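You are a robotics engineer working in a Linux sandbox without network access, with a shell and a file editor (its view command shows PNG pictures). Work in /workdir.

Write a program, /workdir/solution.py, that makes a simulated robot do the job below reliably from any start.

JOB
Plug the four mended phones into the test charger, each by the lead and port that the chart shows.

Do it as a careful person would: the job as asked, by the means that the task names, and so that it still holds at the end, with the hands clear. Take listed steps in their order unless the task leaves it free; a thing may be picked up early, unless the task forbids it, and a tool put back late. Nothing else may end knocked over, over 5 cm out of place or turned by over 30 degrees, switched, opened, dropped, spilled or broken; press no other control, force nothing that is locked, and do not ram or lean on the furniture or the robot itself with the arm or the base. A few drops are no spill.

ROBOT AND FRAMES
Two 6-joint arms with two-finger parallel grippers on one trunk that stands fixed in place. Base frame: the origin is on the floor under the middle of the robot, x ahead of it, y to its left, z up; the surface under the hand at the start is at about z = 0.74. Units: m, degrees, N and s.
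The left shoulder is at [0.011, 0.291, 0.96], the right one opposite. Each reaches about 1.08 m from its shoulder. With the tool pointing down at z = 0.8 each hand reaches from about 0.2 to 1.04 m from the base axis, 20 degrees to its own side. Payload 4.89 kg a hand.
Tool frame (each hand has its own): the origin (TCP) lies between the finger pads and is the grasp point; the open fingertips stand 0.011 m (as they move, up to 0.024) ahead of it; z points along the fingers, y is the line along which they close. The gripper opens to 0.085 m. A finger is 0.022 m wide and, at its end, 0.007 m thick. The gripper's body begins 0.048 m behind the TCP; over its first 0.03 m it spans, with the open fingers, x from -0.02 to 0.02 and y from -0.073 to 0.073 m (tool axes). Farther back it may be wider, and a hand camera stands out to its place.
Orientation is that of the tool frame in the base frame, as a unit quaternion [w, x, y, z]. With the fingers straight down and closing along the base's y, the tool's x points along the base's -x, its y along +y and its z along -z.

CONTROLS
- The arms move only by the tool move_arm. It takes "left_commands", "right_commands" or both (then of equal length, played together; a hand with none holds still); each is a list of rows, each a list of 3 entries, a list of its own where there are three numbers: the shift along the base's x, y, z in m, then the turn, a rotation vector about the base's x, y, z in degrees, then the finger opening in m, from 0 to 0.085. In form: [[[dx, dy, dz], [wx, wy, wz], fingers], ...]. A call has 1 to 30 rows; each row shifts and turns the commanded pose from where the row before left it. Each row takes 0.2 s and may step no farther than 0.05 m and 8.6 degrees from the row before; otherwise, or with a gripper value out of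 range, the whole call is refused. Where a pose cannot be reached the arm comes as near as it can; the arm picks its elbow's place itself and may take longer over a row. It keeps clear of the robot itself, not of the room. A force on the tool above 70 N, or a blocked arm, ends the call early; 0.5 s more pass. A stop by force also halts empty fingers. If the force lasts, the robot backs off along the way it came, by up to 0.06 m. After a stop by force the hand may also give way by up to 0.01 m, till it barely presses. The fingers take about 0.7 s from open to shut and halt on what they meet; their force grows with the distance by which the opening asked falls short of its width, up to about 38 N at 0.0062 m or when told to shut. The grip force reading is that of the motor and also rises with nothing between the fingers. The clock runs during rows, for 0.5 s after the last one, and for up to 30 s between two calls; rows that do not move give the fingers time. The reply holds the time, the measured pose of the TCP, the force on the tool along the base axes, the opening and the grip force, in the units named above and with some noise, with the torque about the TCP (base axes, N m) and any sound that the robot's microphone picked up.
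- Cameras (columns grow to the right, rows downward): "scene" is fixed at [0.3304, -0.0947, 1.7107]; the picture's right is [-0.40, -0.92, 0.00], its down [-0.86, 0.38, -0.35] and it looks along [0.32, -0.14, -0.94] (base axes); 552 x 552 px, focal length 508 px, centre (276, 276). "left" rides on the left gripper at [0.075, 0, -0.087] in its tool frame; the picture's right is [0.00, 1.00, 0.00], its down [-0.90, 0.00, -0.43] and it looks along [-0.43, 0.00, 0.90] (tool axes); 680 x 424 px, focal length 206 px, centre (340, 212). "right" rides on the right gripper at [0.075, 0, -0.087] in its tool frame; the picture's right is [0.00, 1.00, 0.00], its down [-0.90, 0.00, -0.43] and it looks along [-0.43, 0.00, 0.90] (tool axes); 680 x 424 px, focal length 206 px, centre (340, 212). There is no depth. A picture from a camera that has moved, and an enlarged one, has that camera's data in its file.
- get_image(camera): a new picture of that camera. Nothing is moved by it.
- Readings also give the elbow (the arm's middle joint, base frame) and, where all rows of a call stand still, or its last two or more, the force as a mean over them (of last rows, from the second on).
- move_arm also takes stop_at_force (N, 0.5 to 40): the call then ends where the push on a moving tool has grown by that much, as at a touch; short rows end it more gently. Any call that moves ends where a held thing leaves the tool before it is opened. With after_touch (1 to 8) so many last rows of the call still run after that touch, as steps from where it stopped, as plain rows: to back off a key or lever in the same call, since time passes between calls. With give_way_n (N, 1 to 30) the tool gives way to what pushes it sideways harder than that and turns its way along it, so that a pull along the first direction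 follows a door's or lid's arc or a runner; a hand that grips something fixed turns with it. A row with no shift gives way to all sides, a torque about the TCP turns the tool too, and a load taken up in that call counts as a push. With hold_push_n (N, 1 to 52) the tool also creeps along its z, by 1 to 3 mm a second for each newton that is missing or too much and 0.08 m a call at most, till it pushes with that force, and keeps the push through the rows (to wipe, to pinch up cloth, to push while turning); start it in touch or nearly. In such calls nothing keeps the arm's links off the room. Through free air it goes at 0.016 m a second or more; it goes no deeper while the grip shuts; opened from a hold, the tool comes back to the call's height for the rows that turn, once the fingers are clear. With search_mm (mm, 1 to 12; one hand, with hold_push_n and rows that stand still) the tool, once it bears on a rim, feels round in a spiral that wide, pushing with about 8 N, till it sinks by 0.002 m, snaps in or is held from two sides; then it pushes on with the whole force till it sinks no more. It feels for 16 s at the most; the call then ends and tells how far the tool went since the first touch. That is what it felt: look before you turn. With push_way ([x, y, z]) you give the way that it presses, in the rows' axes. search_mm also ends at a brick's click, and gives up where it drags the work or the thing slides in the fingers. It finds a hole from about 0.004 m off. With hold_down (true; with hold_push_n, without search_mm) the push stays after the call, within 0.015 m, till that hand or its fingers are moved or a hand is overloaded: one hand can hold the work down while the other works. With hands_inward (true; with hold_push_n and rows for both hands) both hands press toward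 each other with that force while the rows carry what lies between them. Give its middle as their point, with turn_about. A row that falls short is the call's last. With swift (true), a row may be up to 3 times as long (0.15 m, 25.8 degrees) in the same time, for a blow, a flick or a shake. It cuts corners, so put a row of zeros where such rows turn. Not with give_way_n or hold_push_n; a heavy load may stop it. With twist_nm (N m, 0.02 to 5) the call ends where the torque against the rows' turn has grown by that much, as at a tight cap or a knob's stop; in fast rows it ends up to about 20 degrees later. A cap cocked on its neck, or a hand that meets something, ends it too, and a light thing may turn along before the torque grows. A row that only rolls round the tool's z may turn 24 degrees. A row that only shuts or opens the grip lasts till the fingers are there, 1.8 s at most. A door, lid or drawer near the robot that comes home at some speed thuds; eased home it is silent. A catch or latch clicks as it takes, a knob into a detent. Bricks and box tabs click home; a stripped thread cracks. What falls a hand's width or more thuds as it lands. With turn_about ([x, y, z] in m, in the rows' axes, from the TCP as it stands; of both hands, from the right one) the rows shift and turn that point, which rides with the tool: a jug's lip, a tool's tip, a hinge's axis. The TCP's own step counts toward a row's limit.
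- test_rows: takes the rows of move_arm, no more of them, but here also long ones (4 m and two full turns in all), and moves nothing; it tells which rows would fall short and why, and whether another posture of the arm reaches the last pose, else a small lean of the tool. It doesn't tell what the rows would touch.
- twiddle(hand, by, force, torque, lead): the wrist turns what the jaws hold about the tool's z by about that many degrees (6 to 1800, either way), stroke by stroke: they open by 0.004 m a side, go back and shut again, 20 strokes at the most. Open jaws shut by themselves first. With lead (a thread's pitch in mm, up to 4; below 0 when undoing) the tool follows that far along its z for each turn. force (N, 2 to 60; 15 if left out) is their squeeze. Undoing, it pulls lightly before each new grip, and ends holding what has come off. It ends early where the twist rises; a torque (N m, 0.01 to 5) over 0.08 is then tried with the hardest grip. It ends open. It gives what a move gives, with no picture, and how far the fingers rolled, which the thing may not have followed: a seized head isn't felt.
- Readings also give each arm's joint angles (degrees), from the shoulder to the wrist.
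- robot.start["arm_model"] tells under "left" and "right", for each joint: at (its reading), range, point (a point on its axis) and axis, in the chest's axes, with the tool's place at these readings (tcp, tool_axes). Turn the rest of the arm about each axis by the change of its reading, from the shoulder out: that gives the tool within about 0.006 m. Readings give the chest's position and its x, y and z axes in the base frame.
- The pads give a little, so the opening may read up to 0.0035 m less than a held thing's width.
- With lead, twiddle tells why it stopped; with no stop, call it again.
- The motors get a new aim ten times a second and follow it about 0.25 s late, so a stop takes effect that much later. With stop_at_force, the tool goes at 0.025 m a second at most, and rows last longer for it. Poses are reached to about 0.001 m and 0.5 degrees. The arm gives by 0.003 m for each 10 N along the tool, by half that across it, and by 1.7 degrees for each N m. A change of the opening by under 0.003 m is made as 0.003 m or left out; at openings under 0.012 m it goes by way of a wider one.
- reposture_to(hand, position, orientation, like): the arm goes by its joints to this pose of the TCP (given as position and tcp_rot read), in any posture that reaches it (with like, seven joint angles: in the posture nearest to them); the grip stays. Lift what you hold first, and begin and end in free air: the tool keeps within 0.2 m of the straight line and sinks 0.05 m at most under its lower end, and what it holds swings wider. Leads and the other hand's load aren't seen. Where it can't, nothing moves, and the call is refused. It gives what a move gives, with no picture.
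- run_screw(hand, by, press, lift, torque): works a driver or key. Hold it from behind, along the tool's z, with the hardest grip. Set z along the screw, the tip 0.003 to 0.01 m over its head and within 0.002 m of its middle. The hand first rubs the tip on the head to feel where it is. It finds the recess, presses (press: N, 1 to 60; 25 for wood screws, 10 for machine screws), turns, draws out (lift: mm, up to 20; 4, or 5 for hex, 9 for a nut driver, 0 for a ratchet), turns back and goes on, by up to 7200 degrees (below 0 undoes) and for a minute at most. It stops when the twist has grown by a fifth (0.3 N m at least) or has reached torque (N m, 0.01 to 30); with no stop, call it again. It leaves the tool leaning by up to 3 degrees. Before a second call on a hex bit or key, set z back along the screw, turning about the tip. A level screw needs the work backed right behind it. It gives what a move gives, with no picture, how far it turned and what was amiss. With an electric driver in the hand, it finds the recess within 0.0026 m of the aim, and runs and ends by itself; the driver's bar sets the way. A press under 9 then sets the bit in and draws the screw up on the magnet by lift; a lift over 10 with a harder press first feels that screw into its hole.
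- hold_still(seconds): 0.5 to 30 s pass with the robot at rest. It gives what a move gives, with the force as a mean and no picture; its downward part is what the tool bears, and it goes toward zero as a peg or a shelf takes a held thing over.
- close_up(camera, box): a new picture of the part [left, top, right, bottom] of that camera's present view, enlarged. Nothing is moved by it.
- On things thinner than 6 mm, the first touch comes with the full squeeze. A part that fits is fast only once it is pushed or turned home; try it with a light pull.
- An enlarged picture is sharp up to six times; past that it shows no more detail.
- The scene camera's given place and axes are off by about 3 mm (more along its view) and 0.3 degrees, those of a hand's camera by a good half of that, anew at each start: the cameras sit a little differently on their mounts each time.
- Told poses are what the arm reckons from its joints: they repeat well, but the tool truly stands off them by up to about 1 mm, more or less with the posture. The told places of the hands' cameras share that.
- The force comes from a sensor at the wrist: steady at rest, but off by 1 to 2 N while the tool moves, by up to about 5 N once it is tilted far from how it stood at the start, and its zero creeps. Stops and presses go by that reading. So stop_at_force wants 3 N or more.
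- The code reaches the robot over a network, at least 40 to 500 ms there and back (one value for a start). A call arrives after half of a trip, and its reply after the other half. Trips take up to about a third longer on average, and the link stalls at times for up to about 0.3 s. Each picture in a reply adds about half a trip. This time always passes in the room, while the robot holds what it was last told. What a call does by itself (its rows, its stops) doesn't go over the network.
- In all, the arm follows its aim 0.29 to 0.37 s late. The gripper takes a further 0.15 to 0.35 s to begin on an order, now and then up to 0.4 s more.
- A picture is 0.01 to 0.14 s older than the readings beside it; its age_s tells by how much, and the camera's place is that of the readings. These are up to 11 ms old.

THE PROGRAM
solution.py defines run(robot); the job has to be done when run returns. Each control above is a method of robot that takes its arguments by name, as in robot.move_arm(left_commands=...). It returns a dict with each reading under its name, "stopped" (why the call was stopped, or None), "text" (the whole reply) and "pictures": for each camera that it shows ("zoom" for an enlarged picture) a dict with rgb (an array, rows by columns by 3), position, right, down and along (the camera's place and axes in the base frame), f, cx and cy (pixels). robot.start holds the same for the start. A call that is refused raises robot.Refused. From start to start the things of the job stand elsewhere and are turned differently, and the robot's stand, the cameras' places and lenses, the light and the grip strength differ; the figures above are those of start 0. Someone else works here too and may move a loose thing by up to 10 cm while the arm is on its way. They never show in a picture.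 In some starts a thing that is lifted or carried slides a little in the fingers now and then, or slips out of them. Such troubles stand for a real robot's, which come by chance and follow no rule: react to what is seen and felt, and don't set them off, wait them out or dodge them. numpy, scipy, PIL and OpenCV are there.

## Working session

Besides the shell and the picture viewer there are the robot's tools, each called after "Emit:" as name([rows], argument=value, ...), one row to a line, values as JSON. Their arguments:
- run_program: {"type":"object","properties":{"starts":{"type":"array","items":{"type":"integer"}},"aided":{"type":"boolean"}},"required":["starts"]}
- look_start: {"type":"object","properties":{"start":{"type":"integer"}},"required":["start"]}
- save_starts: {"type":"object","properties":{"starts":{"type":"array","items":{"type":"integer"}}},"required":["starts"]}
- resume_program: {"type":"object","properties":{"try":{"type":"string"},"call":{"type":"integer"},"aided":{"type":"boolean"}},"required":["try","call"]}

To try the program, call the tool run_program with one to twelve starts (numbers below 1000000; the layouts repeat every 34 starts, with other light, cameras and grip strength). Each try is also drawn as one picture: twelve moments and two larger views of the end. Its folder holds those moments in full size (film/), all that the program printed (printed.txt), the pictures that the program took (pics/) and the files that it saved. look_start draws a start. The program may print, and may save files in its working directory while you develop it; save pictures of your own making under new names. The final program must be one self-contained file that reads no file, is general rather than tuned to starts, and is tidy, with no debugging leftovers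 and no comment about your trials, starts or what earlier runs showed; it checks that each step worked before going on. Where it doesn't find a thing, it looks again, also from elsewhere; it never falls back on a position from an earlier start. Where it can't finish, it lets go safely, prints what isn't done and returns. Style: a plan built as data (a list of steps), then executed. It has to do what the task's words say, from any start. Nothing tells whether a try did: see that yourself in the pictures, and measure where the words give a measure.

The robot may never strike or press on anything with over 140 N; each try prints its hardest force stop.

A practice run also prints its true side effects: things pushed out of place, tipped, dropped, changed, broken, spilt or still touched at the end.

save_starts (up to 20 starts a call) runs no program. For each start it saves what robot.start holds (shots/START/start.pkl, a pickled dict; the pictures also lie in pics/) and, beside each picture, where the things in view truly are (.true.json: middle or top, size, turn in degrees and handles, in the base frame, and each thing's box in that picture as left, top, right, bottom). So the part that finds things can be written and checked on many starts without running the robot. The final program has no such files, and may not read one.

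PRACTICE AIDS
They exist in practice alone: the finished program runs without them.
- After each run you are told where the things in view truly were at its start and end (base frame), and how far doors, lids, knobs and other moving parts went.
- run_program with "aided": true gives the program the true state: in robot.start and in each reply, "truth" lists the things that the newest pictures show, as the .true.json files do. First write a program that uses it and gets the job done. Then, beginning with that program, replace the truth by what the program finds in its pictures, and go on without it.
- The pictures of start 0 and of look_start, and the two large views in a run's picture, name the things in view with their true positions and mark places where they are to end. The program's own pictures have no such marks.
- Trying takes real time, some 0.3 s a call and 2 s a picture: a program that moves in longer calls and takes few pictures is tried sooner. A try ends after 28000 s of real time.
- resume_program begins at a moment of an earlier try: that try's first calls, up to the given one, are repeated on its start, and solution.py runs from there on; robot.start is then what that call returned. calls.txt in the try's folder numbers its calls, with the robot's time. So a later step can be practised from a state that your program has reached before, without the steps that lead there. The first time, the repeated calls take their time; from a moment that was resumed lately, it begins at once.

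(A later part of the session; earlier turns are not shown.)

Emit:
run_program(starts=[38,39,40,43,44,45,46,47,48,49,50,51])

```text
start 38: the program ran to its end; ended at 1051 s after 494 calls; force stops 0; side effects: none; picture: runs/034_start38/film.png
truly, at the start (base frame, m): yellow lead middle [0.632, -0.096, 0.742]; wide yellow plug middle [0.732, -0.079, 0.744], turned -95.0 degrees; slim yellow plug middle [0.728, -0.129, 0.744], turned -95.0 degrees; blue lead middle [0.664, -0.194, 0.742]; wide blue plug middle [0.765, -0.191, 0.744], turned -102.0 degrees; slim blue plug middle [0.754, -0.239, 0.744], turned -102.0 degrees; orange lead middle [0.65, -0.347, 0.742]; wide orange plug middle [0.751, -0.332, 0.744], turned -96.0 degrees; slim orange plug middle [0.745, -0.382, 0.744], turned -96.0 degrees; red lead middle [0.554, 0.042, 0.741]; wide red plug middle [0.653, 0.021, 0.744], turned -116.0 degrees; slim red plug middle [0.632, -0.023, 0.744], turned -116.0 degrees; bridge contact middle [0.656, 0.121, 0.755], turned -90.0 degrees; minus contact middle [0.656, 0.169, 0.755], turned -90.0 degrees; plus contact middle [0.722, 0.121, 0.755], turned -90.0 degrees; bridge contact middle [0.722, 0.169, 0.755], turned -90.0 degrees
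truly, at the end (base frame, m): yellow lead middle [0.884, -0.073, 0.853]; wide yellow plug middle [0.826, -0.099, 0.789], turned 90.0 degrees; slim yellow plug middle [0.903, -0.124, 0.899], turned 90.0 degrees; blue lead middle [0.876, -0.081, 0.853]; wide blue plug middle [0.826, -0.143, 0.788], turned 89.0 degrees; slim blue plug middle [0.903, -0.042, 0.899], turned 90.0 degrees; orange lead middle [0.871, -0.206, 0.862]; wide orange plug middle [0.826, -0.187, 0.789], turned 91.0 degrees; slim orange plug middle [0.903, -0.288, 0.899], turned 89.0 degrees; red lead middle [0.868, -0.201, 0.85]; wide red plug middle [0.826, -0.231, 0.788], turned 90.0 degrees; slim red plug middle [0.903, -0.206, 0.899], turned 89.0 degrees; black phone middle [0.903, -0.206, 0.816], turned -90.0 degrees; green phone middle [0.903, -0.288, 0.816], turned -90.0 degrees; pink phone middle [0.903, -0.124, 0.816], turned -90.0 degrees; white phone middle [0.903, -0.042, 0.816], turned -90.0 degrees

start 39: the program ran to its end; ended at 1163 s after 453 calls; force stops 0; side effects: none; picture: runs/034_start39/film.png
truly, at the start (base frame, m): yellow lead middle [0.64, -0.153, 0.742]; wide yellow plug middle [0.728, -0.135, 0.744], turned -95.0 degrees; slim yellow plug middle [0.746, -0.16, 0.744], turned -84.0 degrees; blue lead middle [0.647, -0.262, 0.742]; wide blue plug middle [0.745, -0.235, 0.744], turned -89.0 degrees; slim blue plug middle [0.746, -0.285, 0.744], turned -89.0 degrees; orange lead middle [0.619, -0.401, 0.742]; wide orange plug middle [0.705, -0.347, 0.744], turned -72.0 degrees; slim orange plug middle [0.72, -0.395, 0.744], turned -72.0 degrees; red lead middle [0.686, -0.059, 0.742]; wide red plug middle [0.764, 0.004, 0.744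], turned -63.0 degrees; slim red plug middle [0.787, -0.039, 0.744], turned -70.0 degrees; bridge contact middle [0.656, 0.071, 0.755], turned -90.0 degrees; plus contact middle [0.722, 0.071, 0.755], turned -90.0 degrees; minus contact middle [0.656, 0.119, 0.755], turned -90.0 degrees; bridge contact middle [0.722, 0.119, 0.755], turned -90.0 degrees
truly, at the end (base frame, m): yellow lead middle [0.885, -0.119, 0.858]; wide yellow plug middle [0.826, -0.149, 0.789], turned 90.0 degrees; slim yellow plug middle [0.903, -0.174, 0.899], turned 91.0 degrees; blue lead middle [0.882, -0.113, 0.846]; wide blue plug middle [0.826, -0.193, 0.789], turned 91.0 degrees; slim blue plug middle [0.903, -0.092, 0.899], turned -92.0 degrees; orange lead middle [0.904, -0.294, 0.85]; wide orange plug middle [0.826, -0.237, 0.789], turned 90.0 degrees; slim orange plug middle [0.903, -0.338, 0.899], turned 92.0 degrees; red lead middle [0.873, -0.289, 0.852]; wide red plug middle [0.826, -0.281, 0.788], turned 89.0 degrees; slim red plug middle [0.903, -0.256, 0.899], turned 89.0 degrees; black phone middle [0.903, -0.256, 0.816], turned -90.0 degrees; green phone middle [0.903, -0.338, 0.816], turned -90.0 degrees; pink phone middle [0.903, -0.174, 0.816], turned -90.0 degrees; white phone middle [0.903, -0.092, 0.816], turned -90.0 degrees

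start 40: the program ran to its end; ended at 1078 s after 386 calls; force stops 0; side effects: none; picture: runs/034_start40/film.png
truly, at the start (base frame, m): yellow lead middle [0.609, -0.093, 0.745]; wide yellow plug middle [0.71, -0.062, 0.745], turned -84.0 degrees; slim yellow plug middle [0.705, -0.111, 0.745], turned -84.0 degrees; blue lead middle [0.65, -0.14, 0.742]; wide blue plug middle [0.751, -0.158, 0.744], turned -115.0 degrees; slim blue plug middle [0.729, -0.203, 0.744], turned -116.0 degrees; orange lead middle [0.694, -0.404, 0.742]; wide orange plug middle [0.757, -0.325, 0.744], turned -53.0 degrees; slim orange plug middle [0.787, -0.365, 0.744], turned -53.0 degrees; red lead middle [0.641, -0.032, 0.742]; wide red plug middle [0.716, 0.039, 0.744], turned -61.0 degrees; slim red plug middle [0.739, -0.006, 0.744], turned -61.0 degrees; bridge contact middle [0.656, 0.121, 0.755], turned -90.0 degrees; minus contact middle [0.656, 0.169, 0.755], turned -90.0 degrees; plus contact middle [0.722, 0.121, 0.755], turned -90.0 degrees; bridge contact middle [0.722, 0.169, 0.755], turned -90.0 degrees
truly, at the end (base frame, m): yellow lead middle [0.884, -0.073, 0.855]; wide yellow plug middle [0.826, -0.099, 0.789], turned 90.0 degrees; slim yellow plug middle [0.903, -0.124, 0.899], turned 88.0 degrees; blue lead middle [0.877, -0.066, 0.851]; wide blue plug middle [0.826, -0.143, 0.789], turned 90.0 degrees; slim blue plug middle [0.903, -0.042, 0.899], turned 89.0 degrees; orange lead middle [0.904, -0.242, 0.849]; wide orange plug middle [0.826, -0.187, 0.788], turned 90.0 degrees; slim orange plug middle [0.903, -0.288, 0.899], turned 90.0 degrees; red lead middle [0.873, -0.239, 0.854]; wide red plug middle [0.826, -0.231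, 0.788], turned 89.0 degrees; slim red plug middle [0.903, -0.206, 0.899], turned 90.0 degrees; black phone middle [0.903, -0.206, 0.816], turned -90.0 degrees; green phone middle [0.903, -0.288, 0.816], turned -90.0 degrees; pink phone middle [0.903, -0.124, 0.816], turned -90.0 degrees; white phone middle [0.903, -0.042, 0.816], turned -90.0 degrees

start 43: the program ran to its end; ended at 1480 s after 613 calls; force stops 0; side effects: none; picture: runs/034_start43/film.png
truly, at the start (base frame, m): yellow lead middle [0.538, -0.055, 0.742]; wide yellow plug middle [0.639, -0.053, 0.744], turned -103.0 degrees; slim yellow plug middle [0.628, -0.102, 0.744], turned -103.0 degrees; blue lead middle [0.567, -0.173, 0.742]; wide blue plug middle [0.669, -0.172, 0.744], turned -104.0 degrees; slim blue plug middle [0.657, -0.221, 0.744], turned -104.0 degrees; orange lead middle [0.473, -0.289, 0.742]; wide orange plug middle [0.575, -0.289, 0.744], turned -105.0 degrees; slim orange plug middle [0.562, -0.338, 0.744], turned -105.0 degrees; red lead middle [0.502, 0.05, 0.742]; wide red plug middle [0.603, 0.045, 0.744], turned -107.0 degrees; slim red plug middle [0.588, -0.003, 0.744], turned -107.0 degrees; bridge contact middle [0.556, 0.121, 0.755], turned -90.0 degrees; plus contact middle [0.622, 0.121, 0.755], turned -90.0 degrees; minus contact middle [0.556, 0.169, 0.755], turned -90.0 degrees; bridge contact middle [0.622, 0.169, 0.755], turned -90.0 degrees
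truly, at the end (base frame, m): yellow lead middle [0.781, -0.072, 0.856]; wide yellow plug middle [0.726, -0.099, 0.789], turned 90.0 degrees; slim yellow plug middle [0.803, -0.124, 0.899], turned 90.0 degrees; blue lead middle [0.76, -0.086, 0.853]; wide blue plug middle [0.726, -0.143, 0.789], turned 90.0 degrees; slim blue plug middle [0.803, -0.042, 0.899], turned 90.0 degrees; orange lead middle [0.776, -0.205, 0.864]; wide orange plug middle [0.726, -0.187, 0.789], turned 90.0 degrees; slim orange plug middle [0.803, -0.288, 0.899], turned 90.0 degrees; red lead middle [0.768, -0.209, 0.852]; wide red plug middle [0.726, -0.231, 0.789], turned 90.0 degrees; slim red plug middle [0.803, -0.206, 0.899], turned -90.0 degrees; black phone middle [0.803, -0.206, 0.816], turned -90.0 degrees; green phone middle [0.803, -0.288, 0.816], turned -90.0 degrees; pink phone middle [0.803, -0.124, 0.816], turned -90.0 degrees; white phone middle [0.803, -0.042, 0.816], turned -90.0 degrees

start 44: the program ran to its end; ended at 1231 s after 437 calls; force stops 0; side effects: none; picture: runs/034_start44/film.png
truly, at the start (base frame, m): yellow lead middle [0.614, -0.112, 0.743]; wide yellow plug middle [0.718, -0.151, 0.744], turned -122.0 degrees; slim yellow plug middle [0.671, -0.185, 0.744], turned -120.0 degrees; blue lead middle [0.658, -0.228, 0.742]; wide blue plug middle [0.762, -0.223, 0.744], turned -106.0 degrees; slim blue plug middle [0.748, -0.271, 0.744], turned -106.0 degrees; orange lead middle [0.702, -0.434, 0.742]; wide orange plug middle [0.802, -0.416, 0.744], turned -94.0 degrees; slim orange plug middle [0.799, -0.466, 0.744], turned -94.0 degrees; red lead middle [0.604, -0.079, 0.743]; wide red plug middle [0.696, -0.045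, 0.744], turned -86.0 degrees; slim red plug middle [0.708, -0.102, 0.745], turned -91.0 degrees; bridge contact middle [0.656, 0.071, 0.755], turned -90.0 degrees; minus contact middle [0.656, 0.119, 0.755], turned -90.0 degrees; plus contact middle [0.722, 0.071, 0.755], turned -90.0 degrees; bridge contact middle [0.722, 0.119, 0.755], turned -90.0 degrees
truly, at the end (base frame, m): yellow lead middle [0.885, -0.121, 0.853]; wide yellow plug middle [0.826, -0.149, 0.789], turned 90.0 degrees; slim yellow plug middle [0.903, -0.173, 0.899], turned 90.0 degrees; blue lead middle [0.874, -0.129, 0.854]; wide blue plug middle [0.826, -0.193, 0.789], turned 90.0 degrees; slim blue plug middle [0.903, -0.092, 0.899], turned 90.0 degrees; orange lead middle [0.878, -0.287, 0.868]; wide orange plug middle [0.826, -0.237, 0.789], turned 90.0 degrees; slim orange plug middle [0.903, -0.338, 0.899], turned 91.0 degrees; red lead middle [0.879, -0.312, 0.867]; wide red plug middle [0.826, -0.281, 0.789], turned -90.0 degrees; slim red plug middle [0.903, -0.256, 0.899], turned -89.0 degrees; black phone middle [0.903, -0.256, 0.816], turned -90.0 degrees; green phone middle [0.903, -0.338, 0.816], turned -90.0 degrees; pink phone middle [0.903, -0.173, 0.816], turned -90.0 degrees; white phone middle [0.903, -0.092, 0.816], turned -90.0 degrees
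Mishap: stopped in row 9 (right hand): the held thing left the tool; the commanded pose is now the measured one.

start 45: the program ran to its end; ended at 1166 s after 502 calls; force stops 0; side effects: none; picture: runs/034_start45/film.png
truly, at the start (base frame, m): yellow lead middle [0.656, -0.059, 0.742]; wide yellow plug middle [0.757, -0.047, 0.744], turned -97.0 degrees; slim yellow plug middle [0.751, -0.096, 0.744], turned -97.0 degrees; blue lead middle [0.654, -0.206, 0.742]; wide blue plug middle [0.756, -0.198, 0.744], turned -100.0 degrees; slim blue plug middle [0.747, -0.247, 0.744], turned -100.0 degrees; orange lead middle [0.637, -0.341, 0.742]; wide orange plug middle [0.739, -0.343, 0.744], turned -106.0 degrees; slim orange plug middle [0.725, -0.391, 0.744], turned -106.0 degrees; red lead middle [0.616, 0.032, 0.742]; wide red plug middle [0.715, 0.056, 0.744], turned -91.0 degrees; slim red plug middle [0.715, 0.006, 0.744], turned -91.0 degrees; bridge contact middle [0.656, 0.121, 0.755], turned -90.0 degrees; minus contact middle [0.656, 0.169, 0.755], turned -90.0 degrees; plus contact middle [0.722, 0.121, 0.755], turned -90.0 degrees; bridge contact middle [0.722, 0.169, 0.755], turned -90.0 degrees
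truly, at the end (base frame, m): yellow lead middle [0.881, -0.072, 0.856]; wide yellow plug middle [0.826, -0.099, 0.789], turned 89.0 degrees; slim yellow plug middle [0.903, -0.124, 0.899], turned 90.0 degrees; blue lead middle [0.86, -0.087, 0.853]; wide blue plug middle [0.826, -0.143, 0.789], turned 89.0 degrees; slim blue plug middle [0.903, -0.042, 0.899], turned 90.0 degrees; orange lead middle [0.876, -0.204, 0.867]; wide orange plug middle [0.826, -0.187, 0.789], turned 89.0 degrees; slim orange plug middle [0.903, -0.288, 0.899], turned 90.0 degrees; red lead middle [0.864, -0.2, 0.852]; wide red plug middle [0.826, -0.231, 0.789], turned 90.0 degrees; slim red plug middle [0.903, -0.206, 0.899], turned 90.0 degrees; black phone middle [0.903, -0.206, 0.816], turned -90.0 degrees; green phone middle [0.903, -0.288, 0.816], turned -90.0 degrees; pink phone middle [0.903, -0.124, 0.816], turned -90.0 degrees; white phone middle [0.903, -0.042, 0.816], turned -90.0 degrees

start 46: the program ran to its end; ended at 1072 s after 438 calls; force stops 0; side effects: none; picture: runs/034_start46/film.png
truly, at the start (base frame, m): yellow lead middle [0.594, -0.126, 0.742]; wide yellow plug middle [0.688, -0.086, 0.744], turned -81.0 degrees; slim yellow plug middle [0.695, -0.135, 0.744], turned -81.0 degrees; blue lead middle [0.649, -0.166, 0.744]; wide blue plug middle [0.756, -0.166, 0.744], turned -115.0 degrees; slim blue plug middle [0.734, -0.211, 0.744], turned -115.0 degrees; orange lead middle [0.646, -0.398, 0.742]; wide orange plug middle [0.72, -0.327, 0.744], turned -61.0 degrees; slim orange plug middle [0.744, -0.371, 0.744], turned -61.0 degrees; red lead middle [0.634, -0.014, 0.742]; wide red plug middle [0.726, 0.03, 0.744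], turned -79.0 degrees; slim red plug middle [0.736, -0.019, 0.744], turned -79.0 degrees; bridge contact middle [0.656, 0.121, 0.755], turned -90.0 degrees; minus contact middle [0.656, 0.169, 0.755], turned -90.0 degrees; plus contact middle [0.722, 0.121, 0.755], turned -90.0 degrees; bridge contact middle [0.722, 0.169, 0.755], turned -90.0 degrees
truly, at the end (base frame, m): yellow lead middle [0.883, -0.072, 0.861]; wide yellow plug middle [0.826, -0.099, 0.788], turned 90.0 degrees; slim yellow plug middle [0.904, -0.123, 0.899], turned 90.0 degrees; blue lead middle [0.882, -0.057, 0.848]; wide blue plug middle [0.826, -0.143, 0.789], turned 90.0 degrees; slim blue plug middle [0.903, -0.041, 0.899], turned 91.0 degrees; orange lead middle [0.905, -0.242, 0.851]; wide orange plug middle [0.826, -0.186, 0.789], turned 89.0 degrees; slim orange plug middle [0.903, -0.288, 0.899], turned 91.0 degrees; red lead middle [0.861, -0.201, 0.844]; wide red plug middle [0.826, -0.231, 0.788], turned 89.0 degrees; slim red plug middle [0.903, -0.205, 0.899], turned 91.0 degrees; black phone middle [0.903, -0.206, 0.816], turned -90.0 degrees; green phone middle [0.903, -0.288, 0.816], turned -90.0 degrees; pink phone middle [0.903, -0.124, 0.816], turned -90.0 degrees; white phone middle [0.903, -0.042, 0.816], turned -90.0 degrees
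Mishap: the plug sits askew in the fingers.

start 47: the program ran to its end; ended at 884 s after 373 calls; force stops 0; side effects: none; picture: runs/034_start47/film.png
truly, at the start (base frame, m): yellow lead middle [0.566, -0.192, 0.742]; wide yellow plug middle [0.636, -0.118, 0.744], turned -58.0 degrees; slim yellow plug middle [0.663, -0.161, 0.744], turned -58.0 degrees; blue lead middle [0.604, -0.294, 0.743]; wide blue plug middle [0.683, -0.227, 0.744], turned -69.0 degrees; slim blue plug middle [0.701, -0.273, 0.744], turned -69.0 degrees; orange lead middle [0.549, -0.369, 0.742]; wide orange plug middle [0.626, -0.303, 0.744], turned -64.0 degrees; slim orange plug middle [0.648, -0.348, 0.744], turned -64.0 degrees; red lead middle [0.645, -0.034, 0.742]; wide red plug middle [0.717, 0.039, 0.744], turned -59.0 degrees; slim red plug middle [0.742, -0.004, 0.744], turned -59.0 degrees; plus contact middle [0.672, 0.121, 0.755], turned -90.0 degrees; bridge contact middle [0.606, 0.121, 0.755], turned -90.0 degrees; bridge contact middle [0.672, 0.169, 0.755], turned -90.0 degrees; minus contact middle [0.606, 0.169, 0.755], turned -90.0 degrees
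truly, at the end (base frame, m): yellow lead middle [0.824, -0.117, 0.849]; wide yellow plug middle [0.776, -0.099, 0.789], turned 90.0 degrees; slim yellow plug middle [0.853, -0.124, 0.899], turned 91.0 degrees; blue lead middle [0.817, -0.103, 0.848]; wide blue plug middle [0.776, -0.143, 0.789], turned 89.0 degrees; slim blue plug middle [0.853, -0.042, 0.899], turned 90.0 degrees; orange lead middle [0.855, -0.244, 0.85]; wide orange plug middle [0.776, -0.187, 0.788], turned 91.0 degrees; slim orange plug middle [0.853, -0.288, 0.899], turned 91.0 degrees; red lead middle [0.823, -0.239, 0.853]; wide red plug middle [0.776, -0.231, 0.789], turned 90.0 degrees; slim red plug middle [0.853, -0.206, 0.899], turned 90.0 degrees; black phone middle [0.853, -0.206, 0.816], turned -90.0 degrees; green phone middle [0.853, -0.288, 0.816], turned -90.0 degrees; pink phone middle [0.853, -0.124, 0.816], turned -90.0 degrees; white phone middle [0.853, -0.042, 0.816], turned -90.0 degrees

start 48: the program ran to its end; ended at 889 s after 382 calls; force stops 0; side effects: none; picture: runs/034_start48/film.png
truly, at the start (base frame, m): yellow lead middle [0.662, -0.153, 0.742]; wide yellow plug middle [0.755, -0.113, 0.744], turned -80.0 degrees; slim yellow plug middle [0.763, -0.162, 0.744], turned -80.0 degrees; blue lead middle [0.66, -0.25, 0.743]; wide blue plug middle [0.758, -0.28, 0.744], turned -122.0 degrees; slim blue plug middle [0.731, -0.322, 0.744], turned -123.0 degrees; orange lead middle [0.561, -0.408, 0.741]; wide orange plug middle [0.647, -0.352, 0.744], turned -71.0 degrees; slim orange plug middle [0.662, -0.4, 0.744], turned -71.0 degrees; red lead middle [0.624, -0.033, 0.742]; wide red plug middle [0.716, 0.011, 0.744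], turned -79.0 degrees; slim red plug middle [0.725, -0.038, 0.744], turned -79.0 degrees; minus contact middle [0.656, 0.119, 0.755], turned -90.0 degrees; bridge contact middle [0.656, 0.071, 0.755], turned -90.0 degrees; bridge contact middle [0.722, 0.119, 0.755], turned -90.0 degrees; plus contact middle [0.722, 0.071, 0.755], turned -90.0 degrees
truly, at the end (base frame, m): yellow lead middle [0.88, -0.12, 0.861]; wide yellow plug middle [0.826, -0.149, 0.788], turned 91.0 degrees; slim yellow plug middle [0.903, -0.174, 0.899], turned 89.0 degrees; blue lead middle [0.883, -0.112, 0.847]; wide blue plug middle [0.826, -0.193, 0.789], turned 89.0 degrees; slim blue plug middle [0.903, -0.092, 0.899], turned 90.0 degrees; orange lead middle [0.898, -0.301, 0.884]; wide orange plug middle [0.826, -0.237, 0.789], turned 89.0 degrees; slim orange plug middle [0.903, -0.338, 0.899], turned 91.0 degrees; red lead middle [0.865, -0.251, 0.85]; wide red plug middle [0.826, -0.281, 0.788], turned 90.0 degrees; slim red plug middle [0.903, -0.256, 0.899], turned 90.0 degrees; black phone middle [0.903, -0.256, 0.816], turned -90.0 degrees; green phone middle [0.903, -0.338, 0.816], turned -90.0 degrees; pink phone middle [0.903, -0.174, 0.816], turned -90.0 degrees; white phone middle [0.903, -0.092, 0.816], turned -90.0 degrees

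start 49: the program ran to its end; ended at 995 s after 453 calls; force stops 0; side effects: none; picture: runs/034_start49/film.png
truly, at the start (base frame, m): yellow lead middle [0.609, -0.111, 0.742]; wide yellow plug middle [0.709, -0.09, 0.744], turned -93.0 degrees; slim yellow plug middle [0.706, -0.14, 0.744], turned -93.0 degrees; blue lead middle [0.652, -0.255, 0.743]; wide blue plug middle [0.747, -0.213, 0.744], turned -80.0 degrees; slim blue plug middle [0.752, -0.263, 0.745], turned -79.0 degrees; orange lead middle [0.697, -0.293, 0.742]; wide orange plug middle [0.798, -0.305, 0.744], turned -112.0 degrees; slim orange plug middle [0.78, -0.352, 0.744], turned -112.0 degrees; red lead middle [0.772, 0.037, 0.742]; wide red plug middle [0.875, 0.026, 0.744], turned -113.0 degrees; slim red plug middle [0.855, -0.02, 0.744], turned -113.0 degrees; bridge contact middle [0.656, 0.121, 0.755], turned -90.0 degrees; minus contact middle [0.656, 0.169, 0.755], turned -90.0 degrees; plus contact middle [0.722, 0.121, 0.755], turned -90.0 degrees; bridge contact middle [0.722, 0.169, 0.755], turned -90.0 degrees
truly, at the end (base frame, m): yellow lead middle [0.883, -0.07, 0.858]; wide yellow plug middle [0.826, -0.099, 0.788], turned 90.0 degrees; slim yellow plug middle [0.903, -0.124, 0.899], turned 91.0 degrees; blue lead middle [0.881, -0.071, 0.855]; wide blue plug middle [0.826, -0.143, 0.789], turned 89.0 degrees; slim blue plug middle [0.903, -0.042, 0.899], turned 90.0 degrees; orange lead middle [0.867, -0.208, 0.863]; wide orange plug middle [0.826, -0.187, 0.789], turned 90.0 degrees; slim orange plug middle [0.903, -0.287, 0.899], turned 90.0 degrees; red lead middle [0.863, -0.2, 0.851]; wide red plug middle [0.826, -0.231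, 0.788], turned 90.0 degrees; slim red plug middle [0.903, -0.205, 0.899], turned 89.0 degrees; black phone middle [0.903, -0.206, 0.816], turned -90.0 degrees; green phone middle [0.903, -0.288, 0.816], turned -90.0 degrees; pink phone middle [0.903, -0.124, 0.816], turned -90.0 degrees; white phone middle [0.903, -0.041, 0.816], turned -90.0 degrees

start 50: the program ran to its end; ended at 1747 s after 707 calls; force stops 0; side effects: none; picture: runs/034_start50/film.png
truly, at the start (base frame, m): yellow lead middle [0.619, -0.092, 0.742]; wide yellow plug middle [0.711, -0.049, 0.744], turned -79.0 degrees; slim yellow plug middle [0.72, -0.098, 0.744], turned -79.0 degrees; blue lead middle [0.599, -0.204, 0.742]; wide blue plug middle [0.694, -0.169, 0.744], turned -84.0 degrees; slim blue plug middle [0.699, -0.219, 0.744], turned -84.0 degrees; orange lead middle [0.713, -0.35, 0.742]; wide orange plug middle [0.815, -0.353, 0.744], turned -106.0 degrees; slim orange plug middle [0.801, -0.402, 0.744], turned -106.0 degrees; red lead middle [0.602, 0.037, 0.742]; wide red plug middle [0.704, 0.038, 0.744], turned -104.0 degrees; slim red plug middle [0.692, -0.011, 0.744], turned -104.0 degrees; bridge contact middle [0.656, 0.121, 0.755], turned -90.0 degrees; plus contact middle [0.722, 0.121, 0.755], turned -90.0 degrees; minus contact middle [0.656, 0.169, 0.755], turned -90.0 degrees; bridge contact middle [0.722, 0.169, 0.755], turned -90.0 degrees
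truly, at the end (base frame, m): yellow lead middle [0.885, -0.073, 0.853]; wide yellow plug middle [0.826, -0.099, 0.789], turned 90.0 degrees; slim yellow plug middle [0.903, -0.124, 0.899], turned 90.0 degrees; blue lead middle [0.882, -0.084, 0.85]; wide blue plug middle [0.826, -0.143, 0.788], turned 90.0 degrees; slim blue plug middle [0.903, -0.041, 0.899], turned 90.0 degrees; orange lead middle [0.881, -0.207, 0.859]; wide orange plug middle [0.826, -0.187, 0.789], turned 90.0 degrees; slim orange plug middle [0.903, -0.287, 0.899], turned 90.0 degrees; red lead middle [0.88, -0.186, 0.855]; wide red plug middle [0.826, -0.231, 0.789], turned 90.0 degrees; slim red plug middle [0.903, -0.206, 0.899], turned 90.0 degrees; black phone middle [0.903, -0.206, 0.816], turned -90.0 degrees; green phone middle [0.903, -0.288, 0.816], turned -90.0 degrees; pink phone middle [0.903, -0.124, 0.816], turned -90.0 degrees; white phone middle [0.903, -0.042, 0.816], turned -90.0 degrees
Mishap: the fingers did not get the plug by its sides.

start 51: the program ran to its end; ended at 871 s after 354 calls; force stops 0; side effects: none; picture: runs/034_start51/film.png
truly, at the start (base frame, m): yellow lead middle [0.614, -0.168, 0.742]; wide yellow plug middle [0.701, -0.116, 0.744], turned -72.0 degrees; slim yellow plug middle [0.715, -0.163, 0.744], turned -78.0 degrees; blue lead middle [0.595, -0.266, 0.742]; wide blue plug middle [0.682, -0.227, 0.744], turned -82.0 degrees; slim blue plug middle [0.703, -0.275, 0.744], turned -88.0 degrees; orange lead middle [0.673, -0.411, 0.742]; wide orange plug middle [0.752, -0.347, 0.744], turned -66.0 degrees; slim orange plug middle [0.773, -0.393, 0.744], turned -66.0 degrees; red lead middle [0.54, 0.019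, 0.742]; wide red plug middle [0.636, 0.053, 0.744], turned -85.0 degrees; slim red plug middle [0.64, 0.003, 0.744], turned -85.0 degrees; bridge contact middle [0.606, 0.121, 0.755], turned -90.0 degrees; plus contact middle [0.672, 0.121, 0.755], turned -90.0 degrees; minus contact middle [0.606, 0.169, 0.755], turned -90.0 degrees; bridge contact middle [0.672, 0.169, 0.755], turned -90.0 degrees
truly, at the end (base frame, m): yellow lead middle [0.835, -0.09, 0.851]; wide yellow plug middle [0.776, -0.099, 0.789], turned 89.0 degrees; slim yellow plug middle [0.853, -0.124, 0.899], turned 90.0 degrees; blue lead middle [0.832, -0.091, 0.844]; wide blue plug middle [0.776, -0.142, 0.788], turned 89.0 degrees; slim blue plug middle [0.853, -0.042, 0.899], turned 90.0 degrees; orange lead middle [0.858, -0.241, 0.851]; wide orange plug middle [0.776, -0.187, 0.789], turned 90.0 degrees; slim orange plug middle [0.853, -0.287, 0.899], turned 91.0 degrees; red lead middle [0.821, -0.212, 0.849]; wide red plug middle [0.776, -0.231, 0.789], turned 90.0 degrees; slim red plug middle [0.853, -0.206, 0.899], turned 90.0 degrees; black phone middle [0.853, -0.206, 0.816], turned -90.0 degrees; green phone middle [0.853, -0.288, 0.816], turned -90.0 degrees; pink phone middle [0.853, -0.124, 0.816], turned -90.0 degrees; white phone middle [0.853, -0.042, 0.816], turned -90.0 degrees
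```

```bash
cd /workdir && cp -r src tmp/src_034 && ls runs | tail -30 && wc -l src/*.py && cat build.py
```

```text
031_start25
031_start26
031_start75
031_start76
032_start27
032_start28
033_start29
033_start30
033_start32
033_start33
033_start34
033_start35
033_start36
033_start37
033_start57
033_start61
033_start62
033_start65
034_start38
034_start39
034_start40
034_start43
034_start44
034_start45
034_start46
034_start47
034_start48
034_start49
034_start50
034_start51
  165 src/a_head.py
   88 src/b_view.py
  188 src/c_fixture.py
  180 src/d_leads.py
  185 src/e_arm.py
  142 src/f_grasp.py
  706 src/g_job.py
 1654 total
import glob,sys
src=''.join(open(f).read() for f in sorted(glob.glob('/workdir/src/*.py')))
if 'final' in sys.argv:
    src=''.join(l for l in src.splitlines(True) if not l.rstrip().endswith('#dbg'))
else:
    src+=open('/workdir/dbg.py').read()
    for f in sys.argv[1:]: src+=open(f).read()
compile(src,'solution.py','exec')
open('/workdir/solution.py','w').write(src)
print(len(src.splitlines()),'lines')
```

```bash
cd /workdir && cat src/a_head.py src/b_view.py src/c_fixture.py
```

```text
"""Plug four phones into the test charger, each by the lead and port on the chart.

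The chart gives the plan, a list of steps that each put one plug into one socket: the wide plug
of a lead into the charger, then its slim plug into the phone.  The right hand does the work.
It takes a lying plug with the tool leaning over the cord, so that a turn of the wrist stands the
plug on end above its socket; there both hands' cameras see how the plug sits in the fingers, and
it is pushed home.  After each try the robot looks at all plugs, and what is not seated is redone.
"""
from contextlib import suppress
from dataclasses import dataclass, field, replace
from functools import cached_property
from itertools import permutations, product

import cv2
import numpy as np
from scipy import ndimage
from scipy.optimize import least_squares
from scipy.sparse.csgraph import dijkstra
from scipy.spatial import cKDTree
from scipy.spatial.transform import Rotation
from scipy.special import expit

X, Y, Z = np.eye(3)
TABLE_Z = 0.74

# Least and greatest hue, in degrees, and least saturation of each lead.
LEAD_COLOURS = {"yellow": (36, 68, 0.45), "blue": (205, 238, 0.42), "orange": (13, 36, 0.58), "red": (-6, 13, 0.46)}
# Red, green and blue of each phone, as shares of the white one's.
PHONE_COLOURS = {"white": (1, 1, 1), "pink": (0.95, 0.55, 0.68), "green": (0.25, 0.62, 0.4), "black": (0.2, 0.2, 0.2)}

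# Sizes of the things, in metres.
CHARGER_SIZE = np.array([0.049, 0.188, 0.036])
PORT_PITCH = 0.044
PORT_BEHIND_MIDDLE = 0.003
PHONE_TOP = 0.146
RACK_PITCH = 0.082
PHONE_SIZE = np.array([0.014, 0.068, 0.14])
CORD_RADIUS = 0.0018
FINGER_WIDTH = 0.022
FINGER_REACH = 0.024

# Places of the tool from which to look for the charger.
SEARCH_PLACES = ((0.72, -0.21, 1.06), (0.64, -0.1, 1.1), (0.66, -0.3, 1.1), (0.75, -0.15, 1.12))
# Sets of places from which to look at a lead: ahead of the charger, beside the lead, over the table.
SURVEY_PLACES = (((-0.14, 0.3, 0.3), (-0.3, 0.0, 0.35), (-0.14, -0.26, 0.3)),
                 ((-0.24, 0.26, 0.29), (-0.08, 0.0, 0.35), (-0.24, -0.24, 0.29)),
                 ((-0.08, 0.1, 0.35), (-0.28, 0.12, 0.33), (-0.16, -0.15, 0.35)))
# Places, from the charger, from which to look at the seated plugs.
REVIEW_PLACES = (((-0.2, 0.08, 0.26), (-0.2, -0.08, 0.26)), ((-0.24, 0.0, 0.2), (-0.16, 0.0, 0.34)))
# Places about a socket's middle at which to try a plug.
PROBES = 0.001 * np.array([[(0, 0), (-0.9, 0), (0.9, 0), (-1.8, 0), (1.8, 0)],
                           [(0, 0), (0, 0.9), (0, -0.9), (-2.6, 0), (2.6, 0)]])
# How freely a fit may move a plug (see Pose.nudged): one that lies, and one between the fingers.
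LOOSE = np.array([4, 4, 4, 15, 15, 15])
HELD = np.array([2, 1, 0.7, 0.01, 1.5, 0.3])
# Ways to lay a plug over that stands on edge, in degrees: how far to roll it, and its bearing and
# its heading, both from straight in front of its other end.
TIPPINGS = ((-52, 15, 40), (-52, 10, -50), (-52, -15, 35), (52, -20, -50))
MOST_TRIES = 14

# The force at which a carry stops, and how far from its other, seated end a plug may be carried.
SNAG_FORCE = 12
TETHER = 0.245

HOVER = 0.075
TRAVEL_HEIGHT = 0.25
HANGING_HEIGHT = 0.4
INSPECTION_HEIGHT = 0.025
ROW_TIME = 0.2
STILL = (np.zeros(3), np.zeros(3))


@dataclass(frozen=True)
class PlugShape:
    """A plug in its own frame: x toward the tip, y across its width, origin mid-body.

    leans are the angles between the tool and the plug at which it may be held, the best first.
    """
    name: str
    body: tuple
    tip: tuple
    hole: tuple
    rounding: float
    leans: tuple
    sleeve: float = 0.008


WIDE = PlugShape("wide", body=(0.0253, 0.017, 0.009), tip=(0.0095, 0.012, 0.0045), hole=(0.0056, 0.0132),
                 rounding=0.0012, leans=(60, 52, 44))
SLIM = PlugShape("slim", body=(0.023, 0.013, 0.008), tip=(0.007, 0.0083, 0.0026), hole=(0.0037, 0.0094),
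                 rounding=0.0024, leans=(72, 64, 56))


class Trouble(Exception):
    """A step did not work."""


# ---------------------------------------------------------------- geometry

def unit(v):
    return v / np.linalg.norm(v, axis=-1, keepdims=True)


def turn(axis, degrees):
    return Rotation.from_rotvec(np.radians(degrees) * np.asarray(axis, float)).as_matrix()


def turn_between(first, second):
    """The rotation vector, in degrees about the base axes, from one orientation to another."""
    return np.degrees(Rotation.from_matrix(second @ first.T).as_rotvec())


def tool_frame(yaw, lean, roll=0.0):
    """The tool leaning from straight down toward the heading yaw; at roll 0 its camera is below."""
    return turn(Z, yaw) @ turn(Y, -lean) @ np.diag([-1.0, 1.0, -1.0]) @ turn(Z, roll)


def heading_of(v):
    return np.degrees(np.arctan2(v[1], v[0]))


@dataclass
class Pose:
    p: np.ndarray
    R: np.ndarray

    def __matmul__(self, other):
        return Pose(self.p + self.R @ other.p, self.R @ other.R)

    def inverse(self):
        return Pose(-self.R.T @ self.p, self.R.T)

    def place(self, local):
        return np.asarray(local, float) @ self.R.T + self.p

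    def local(self, points):
        return (np.asarray(points, float) - self.p) @ self.R

    def shifted(self, by):
        return Pose(self.p + by, self.R)

    def backed_off(self, distance):
        return self.shifted(-distance * self.R[:, 2])

    def nudged(self, change):
        """Moved by six small numbers in its own frame: millimetres, then degrees."""
        return self @ Pose(np.asarray(change[:3]) / 1000, Rotation.from_rotvec(np.radians(change[3:6])).as_matrix())


def level_frame(place, direction):
    """A frame with its x along a direction and its y level."""
    across = unit(np.cross(Z + 0.001 * X, direction))
    return Pose(place, np.column_stack([direction, across, np.cross(direction, across)]))


@dataclass
class Box:
    pose: Pose
    size: np.ndarray

    def distance(self, points):
        beyond = np.abs(self.pose.local(points)) - self.size / 2
        return np.linalg.norm(np.maximum(beyond, 0), axis=-1) + np.minimum(beyond.max(axis=-1), 0)


# ---------------------------------------------------------------- pictures

@dataclass
class Calibration:
    """Corrections of a camera: of its told place (see Pose.nudged) and of its colour cast."""
    mount: np.ndarray = field(default_factory=lambda: np.zeros(6))
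    gains: np.ndarray = field(default_factory=lambda: np.ones(3))


class View:
    """A picture with its camera; blinds are boxes that hide what lies behind them."""

    def __init__(self, picture, calibration, blinds=()):
        self.rgb = (picture["rgb"] * calibration.gains).astype(np.float32)
        self.blinds = list(blinds)
        self.strictness = 1.0
        axes = np.array([picture["right"], picture["down"], picture["along"]], float).T
        self.told = Pose(np.array(picture["position"], float), Rotation.from_matrix(axes).as_matrix())
        self.camera = self.told.nudged(calibration.mount)
        self.f = float(picture["f"])
        self.centre = np.array([picture["cx"], picture["cy"]], float) - 0.5

    def project(self, points):
        local = self.camera.local(points)
        return self.centre + self.f * local[..., :2] / np.maximum(local[..., 2:], 1e-4)

    def rays(self, pixels):
        flat = (np.asarray(pixels, float) - self.centre) / self.f
        return unit(np.concatenate([flat, np.ones_like(flat[..., :1])], axis=-1) @ self.camera.R.T)

    def on_plane(self, pixels, point, normal=Z):
        rays = self.rays(pixels)
        return self.camera.p + rays * ((point - self.camera.p) @ normal / (rays @ normal))[..., None]

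    def shows(self, points, margin=0):
        pixels = self.project(points)
        return np.all((pixels >= margin) & (pixels <= np.array(self.rgb.shape[1::-1]) - 1 - margin), axis=-1)

    def sample(self, image, points, how=cv2.INTER_LINEAR):
        """The values of an image of this view at a two-dimensional grid of points."""
        return cv2.remap(image, self.project(points).astype(np.float32), None, how)

    def pixel_size(self, points):
        return self.camera.local(points)[..., 2] / self.f

    @cached_property
    def grey(self):
        return self.rgb.mean(axis=2)

    @cached_property
    def masks(self):
        """For each lead, the pixels of its colour, and those beside them that glare has made paler."""
        hue, saturation, value = cv2.split(cv2.cvtColor(cv2.GaussianBlur(self.rgb, (0, 0), 0.7), cv2.COLOR_RGB2HSV))
        masks = {}
        for colour, (low, high, least) in LEAD_COLOURS.items():
            tinted = (saturation * value > 16) & ((hue - low) % 360 < high - low) & (saturation > 0.6 * least)
            sure = tinted & (saturation > self.strictness * least)
            share, light = (cv2.blur(sure * image, (61, 61)) for image in (np.ones_like(value), value))
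            masks[colour] = sure | tinted & (share > 0.01) & (value * share > light)
        return masks

    def other_leads(self, colour):
        return np.any([mask for name, mask in self.masks.items() if name != colour], axis=0)


def disc(radius):
    return cv2.getStructuringElement(cv2.MORPH_ELLIPSE, (2 * round(radius) + 1,) * 2)


def plane_grid(pose, half_x, half_y, step):
    """Points of the plane z = 0 of a pose; rows run along its x, columns along its y."""
    xs, ys = (step * np.arange(-round(half / step), round(half / step) + 1) for half in (half_x, half_y))
    gx, gy = np.meshgrid(xs, ys, indexing="ij")
    return pose.place(np.stack([gx, gy, np.zeros_like(gx)], axis=-1))


def peak(score, grid):
    """The place of a score map's maximum, between the grid's points, and its height."""
    row, column = np.unravel_index(np.argmax(score[1:-1, 1:-1]), np.subtract(score.shape, 2))
    row, column = row + 1, column + 1
    place = grid[row, column].copy()
    for before, after in (((row - 1, column), (row + 1, column)), ((row, column - 1), (row, column + 1))):
        bend = score[before] - 2 * score[row, column] + score[after]
        if bend < 0:
            place += (grid[after] - grid[before]) / 2 * np.clip((score[before] - score[after]) / (2 * bend), -1, 1)
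    return place, float(score[row, column])


# ---------------------------------------------------------------- charger, phones and chart

def charger_pattern(step):
    """The charger's top as a grey picture on the grid of plane_grid, about the ports' middle."""
    fine = 0.00025
    half = np.array([0.0255, 0.093])
    canvas = np.zeros((2 * np.round(half / fine) + 1).astype(int), np.uint8)

    def pixel(x, y):
        return int((half[1] - y) / fine), int((half[0] - x) / fine)

    for number in range(1, 5):
        y = (2.5 - number) * PORT_PITCH
        cv2.rectangle(canvas, pixel(0.0032, y + 0.007), pixel(-0.0032, y - 0.007), 90, 3)
        cv2.putText(canvas, str(number), pixel(-0.023, y + 0.0065), cv2.FONT_HERSHEY_SIMPLEX, 2.55, 255, 11)
    pattern = cv2.GaussianBlur(canvas[::-1, ::-1].astype(np.float32), (0, 0), step / fine)
    skip = round(step / fine)
    return pattern[::skip, ::skip]


def find_charger(view):
    """The middle of the row of ports, x away from the numbers; None where it is not in view."""
    step = 0.0015
    pattern = charger_pattern(step)
    rows, columns = np.array(pattern.shape) // 2
    middle = view.on_plane(np.array(view.rgb.shape[1::-1]) * [0.5, 0.4], (TABLE_Z + CHARGER_SIZE[2]) * Z)
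    whiteness = view.rgb.min(axis=2).astype(np.float32)
    best, best_score = None, 0.7
    for yaw in range(-45, 46, 3):
        frame = Pose(middle, turn(Z, yaw))
        grid = plane_grid(frame, 0.3, 0.42, step)
        score = cv2.matchTemplate(view.sample(whiteness, grid), pattern[:-4], cv2.TM_CCOEFF_NORMED)
        place, height = peak(score, grid[rows:, columns:])
        if height > best_score:
            best, best_score = Pose(place, frame.R), height
    return best


def socket_contrasts(view, grid, shape, step):
    """For each grid point as a socket's middle: by how much each side of the rim outshines the hole."""
    half = np.array(shape.hole) / 2
    offsets = plane_grid(Pose(np.zeros(3), np.eye(3)), *(half + 0.002), step)[..., :2]
    beyond = np.abs(offsets) - half
    image = view.sample(view.grey, grid)

    def band(middle, side):
        weight = np.exp(-0.5 * ((beyond.max(axis=-1) - middle) / 0.0003) ** 2) * side
        return cv2.filter2D(image, -1, (weight / weight.sum()).astype(np.float32))

    contrasts = []
    for axis in (0, 1):
        for sign in (-1, 1):
            side = (np.argmax(beyond, axis=-1) == axis) & (sign * offsets[..., axis] > 0)
            rim, hole = band(0.0005, side), band(-0.0008, side)
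            contrasts.append(np.maximum(rim - hole, 0) / (rim + hole + 30))
    return np.array(contrasts)


def socket_score(view, grid, shape, step):
    return np.prod(socket_contrasts(view, grid, shape, step), axis=0) ** 0.25


def spot_socket(view, guess, shape, reach=0.005):
    """The pixel of the socket that lies within reach of a guessed pose, or None."""
    if not view.shows(guess.p, margin=15) or unit(view.camera.p - guess.p)[2] < 0.2:
        return None
    step = 0.0002
    border = round(0.009 / step)
    grid = plane_grid(guess, reach + 0.009, reach + 0.009, step)
    score = socket_score(view, grid, shape, step)[border:-border, border:-border]
    place, height = peak(score, grid[border:-border, border:-border])
    inside = np.abs(guess.local(place)).max() < reach - 2 * step
    return view.project(place) if height > 0.06 and inside else None


def find_phone_sockets(views, charger):
    """The row of four sockets that the views show at the height of a phone's top, from left to right."""
    step = 0.0005
    middle = Pose(charger.place([0.09, 0, PHONE_TOP - CHARGER_SIZE[2]]), charger.R)
    grid = plane_grid(middle, 0.06, 0.22, step)
    scores = [ndimage.maximum_filter(socket_score(view, grid, SLIM, step), size=13) for view in views]
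    total = cv2.GaussianBlur(sum(np.minimum(score, 0.2) for score in scores), (0, 0), 2)
    pitch = round(RACK_PITCH / step)
    width = total.shape[1] - 3 * pitch
    rightmost, _ = peak(sum(np.sqrt(total[:, slot * pitch:slot * pitch + width]) for slot in range(4)), grid)
    return np.array([rightmost + slot * RACK_PITCH * charger.R[:, 1] for slot in (3, 2, 1, 0)])


def port_places(charger):
    return charger.place([[0, (2.5 - number) * PORT_PITCH, 0] for number in range(1, 5)])


def adjust_fixture(views, charger, phones):
    """Fit the charger, the phones' sockets and the camera's mount to the sockets in all views."""
    mount = np.zeros(6)
    for reach in (0.007, 0.003):
        sightings = []
        for view in views:
            view.camera = view.told.nudged(mount)
            for index, place in enumerate([*port_places(charger), *phones]):
                pixel = spot_socket(view, Pose(place, charger.R), WIDE if index < 4 else SLIM, reach)
                if pixel is not None:
                    sightings.append((view, index, pixel))
        if np.bincount([index for _, index, _ in sightings], minlength=8).min() < 2:
            return None

        def unpack(v):
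            moved = charger.nudged([*v[6:9], 0, 0, v[9]])
            rise = moved.p[2] + PHONE_TOP - CHARGER_SIZE[2] + v[10] / 1000
            return moved, np.column_stack([np.array(phones)[:, :2] + v[11:19].reshape(4, 2) / 1000, np.full(4, rise)])

        def misses(v):
            moved, tops = unpack(v)
            places = np.vstack([port_places(moved), tops])
            for view, slip in zip(views, v[19:].reshape(-1, 3)):
                view.camera = view.told.nudged(v[:6]).shifted(slip / 1000)
            seen = [(view.project(places[index]) - pixel) / 0.35 for view, index, pixel in sightings]
            return np.concatenate([*seen, v[:3] / 2.0, v[3:6] / 0.25, v[10:11] / 0.7, v[19:] / 0.3])

        fit = least_squares(misses, np.r_[mount, np.zeros(13 + 3 * len(views))], loss="soft_l1", diff_step=1e-3)
        mount = fit.x[:6]
        charger, phones = unpack(fit.x)
    if np.median(np.abs(fit.fun[:2 * len(sightings)])) > 2.5:
        return None
    for view in views:
        view.camera = view.told.nudged(mount)
    return charger, phones, mount


def colour_gains(view, charger):
    """The gains that make the table in front of the charger grey."""
    grid = plane_grid(Pose(charger.place([-0.14, 0, -CHARGER_SIZE[2]]), charger.R), 0.1, 0.2, 0.005)
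    table = np.median(view.sample(view.rgb, grid)[view.shows(grid)], axis=0)
    return table.mean() / table


def name_colours(samples):
    """Give each of four sampled colours the name of another phone."""
    shares = np.array(samples) / np.max(np.min(samples, axis=1))

    def misses(names):
        return np.linalg.norm(shares - [PHONE_COLOURS[name] for name in names], axis=1)

    names = min(permutations(PHONE_COLOURS), key=lambda names: np.sum(misses(names) ** 2))
    return names if misses(names).max() < 0.35 else None


def phone_colours(view, charger, sockets):
    """The colours of the phones under these sockets, from the strip over their labels."""
    faces = [Pose(socket - charger.R @ [PHONE_SIZE[0] / 2, 0, 0.014], charger.R @ turn(Y, 90)) for socket in sockets]
    return name_colours([np.median(view.sample(view.rgb, plane_grid(face, 0.006, 0.024, 0.002)), axis=(0, 1))
                         for face in faces])


def chart_bar(view, colour, charger):
    """The end pixels, port's end first, of the long straight bar of this colour behind the phones."""
    count, labels = cv2.connectedComponents(view.masks[colour].astype(np.uint8))
    best = None
    for label in range(1, count):
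        pixels = np.argwhere(labels == label)[:, ::-1].astype(float)
        if len(pixels) < 100:
            continue
        middle = pixels.mean(axis=0)
        _, spread, axes = np.linalg.svd(pixels - middle, full_matrices=False)
        along = (pixels - middle) @ axes[0]
        ends = middle + np.outer([along.min(), along.max()], axes[0])
        places = charger.local(view.on_plane(ends, charger.place([0.25, 0, 0]), charger.R[:, 0]))
        length = abs(places[0, 1] - places[1, 1])
        if spread[0] > 8 * spread[1] and length > 0.1 and places[:, 2].min() > 0 and (best is None or length > best[0]):
            best = length, ends[np.argsort(-places[:, 1])], places[:, 2].mean()
    return best and best[1:]


def read_chart(view, charger):
    """The chart's lines as (port, lead, phone); its ports are numbered from the top down."""
    bars = {colour: chart_bar(view, colour, charger) for colour in LEAD_COLOURS}
    if not all(bars.values()):
        return None
    leads = sorted(bars, key=lambda colour: -bars[colour][1])
    icons = []
    for lead in leads:
        start, end = bars[lead][0]
        middle = end + 0.05 * (end - start)
        icons.append(np.median(cv2.getRectSubPix(view.rgb, (5, 5), tuple(middle)), axis=(0, 1)))
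    phones = name_colours(icons)
    return phones and list(zip(range(1, 5), leads, phones))
```

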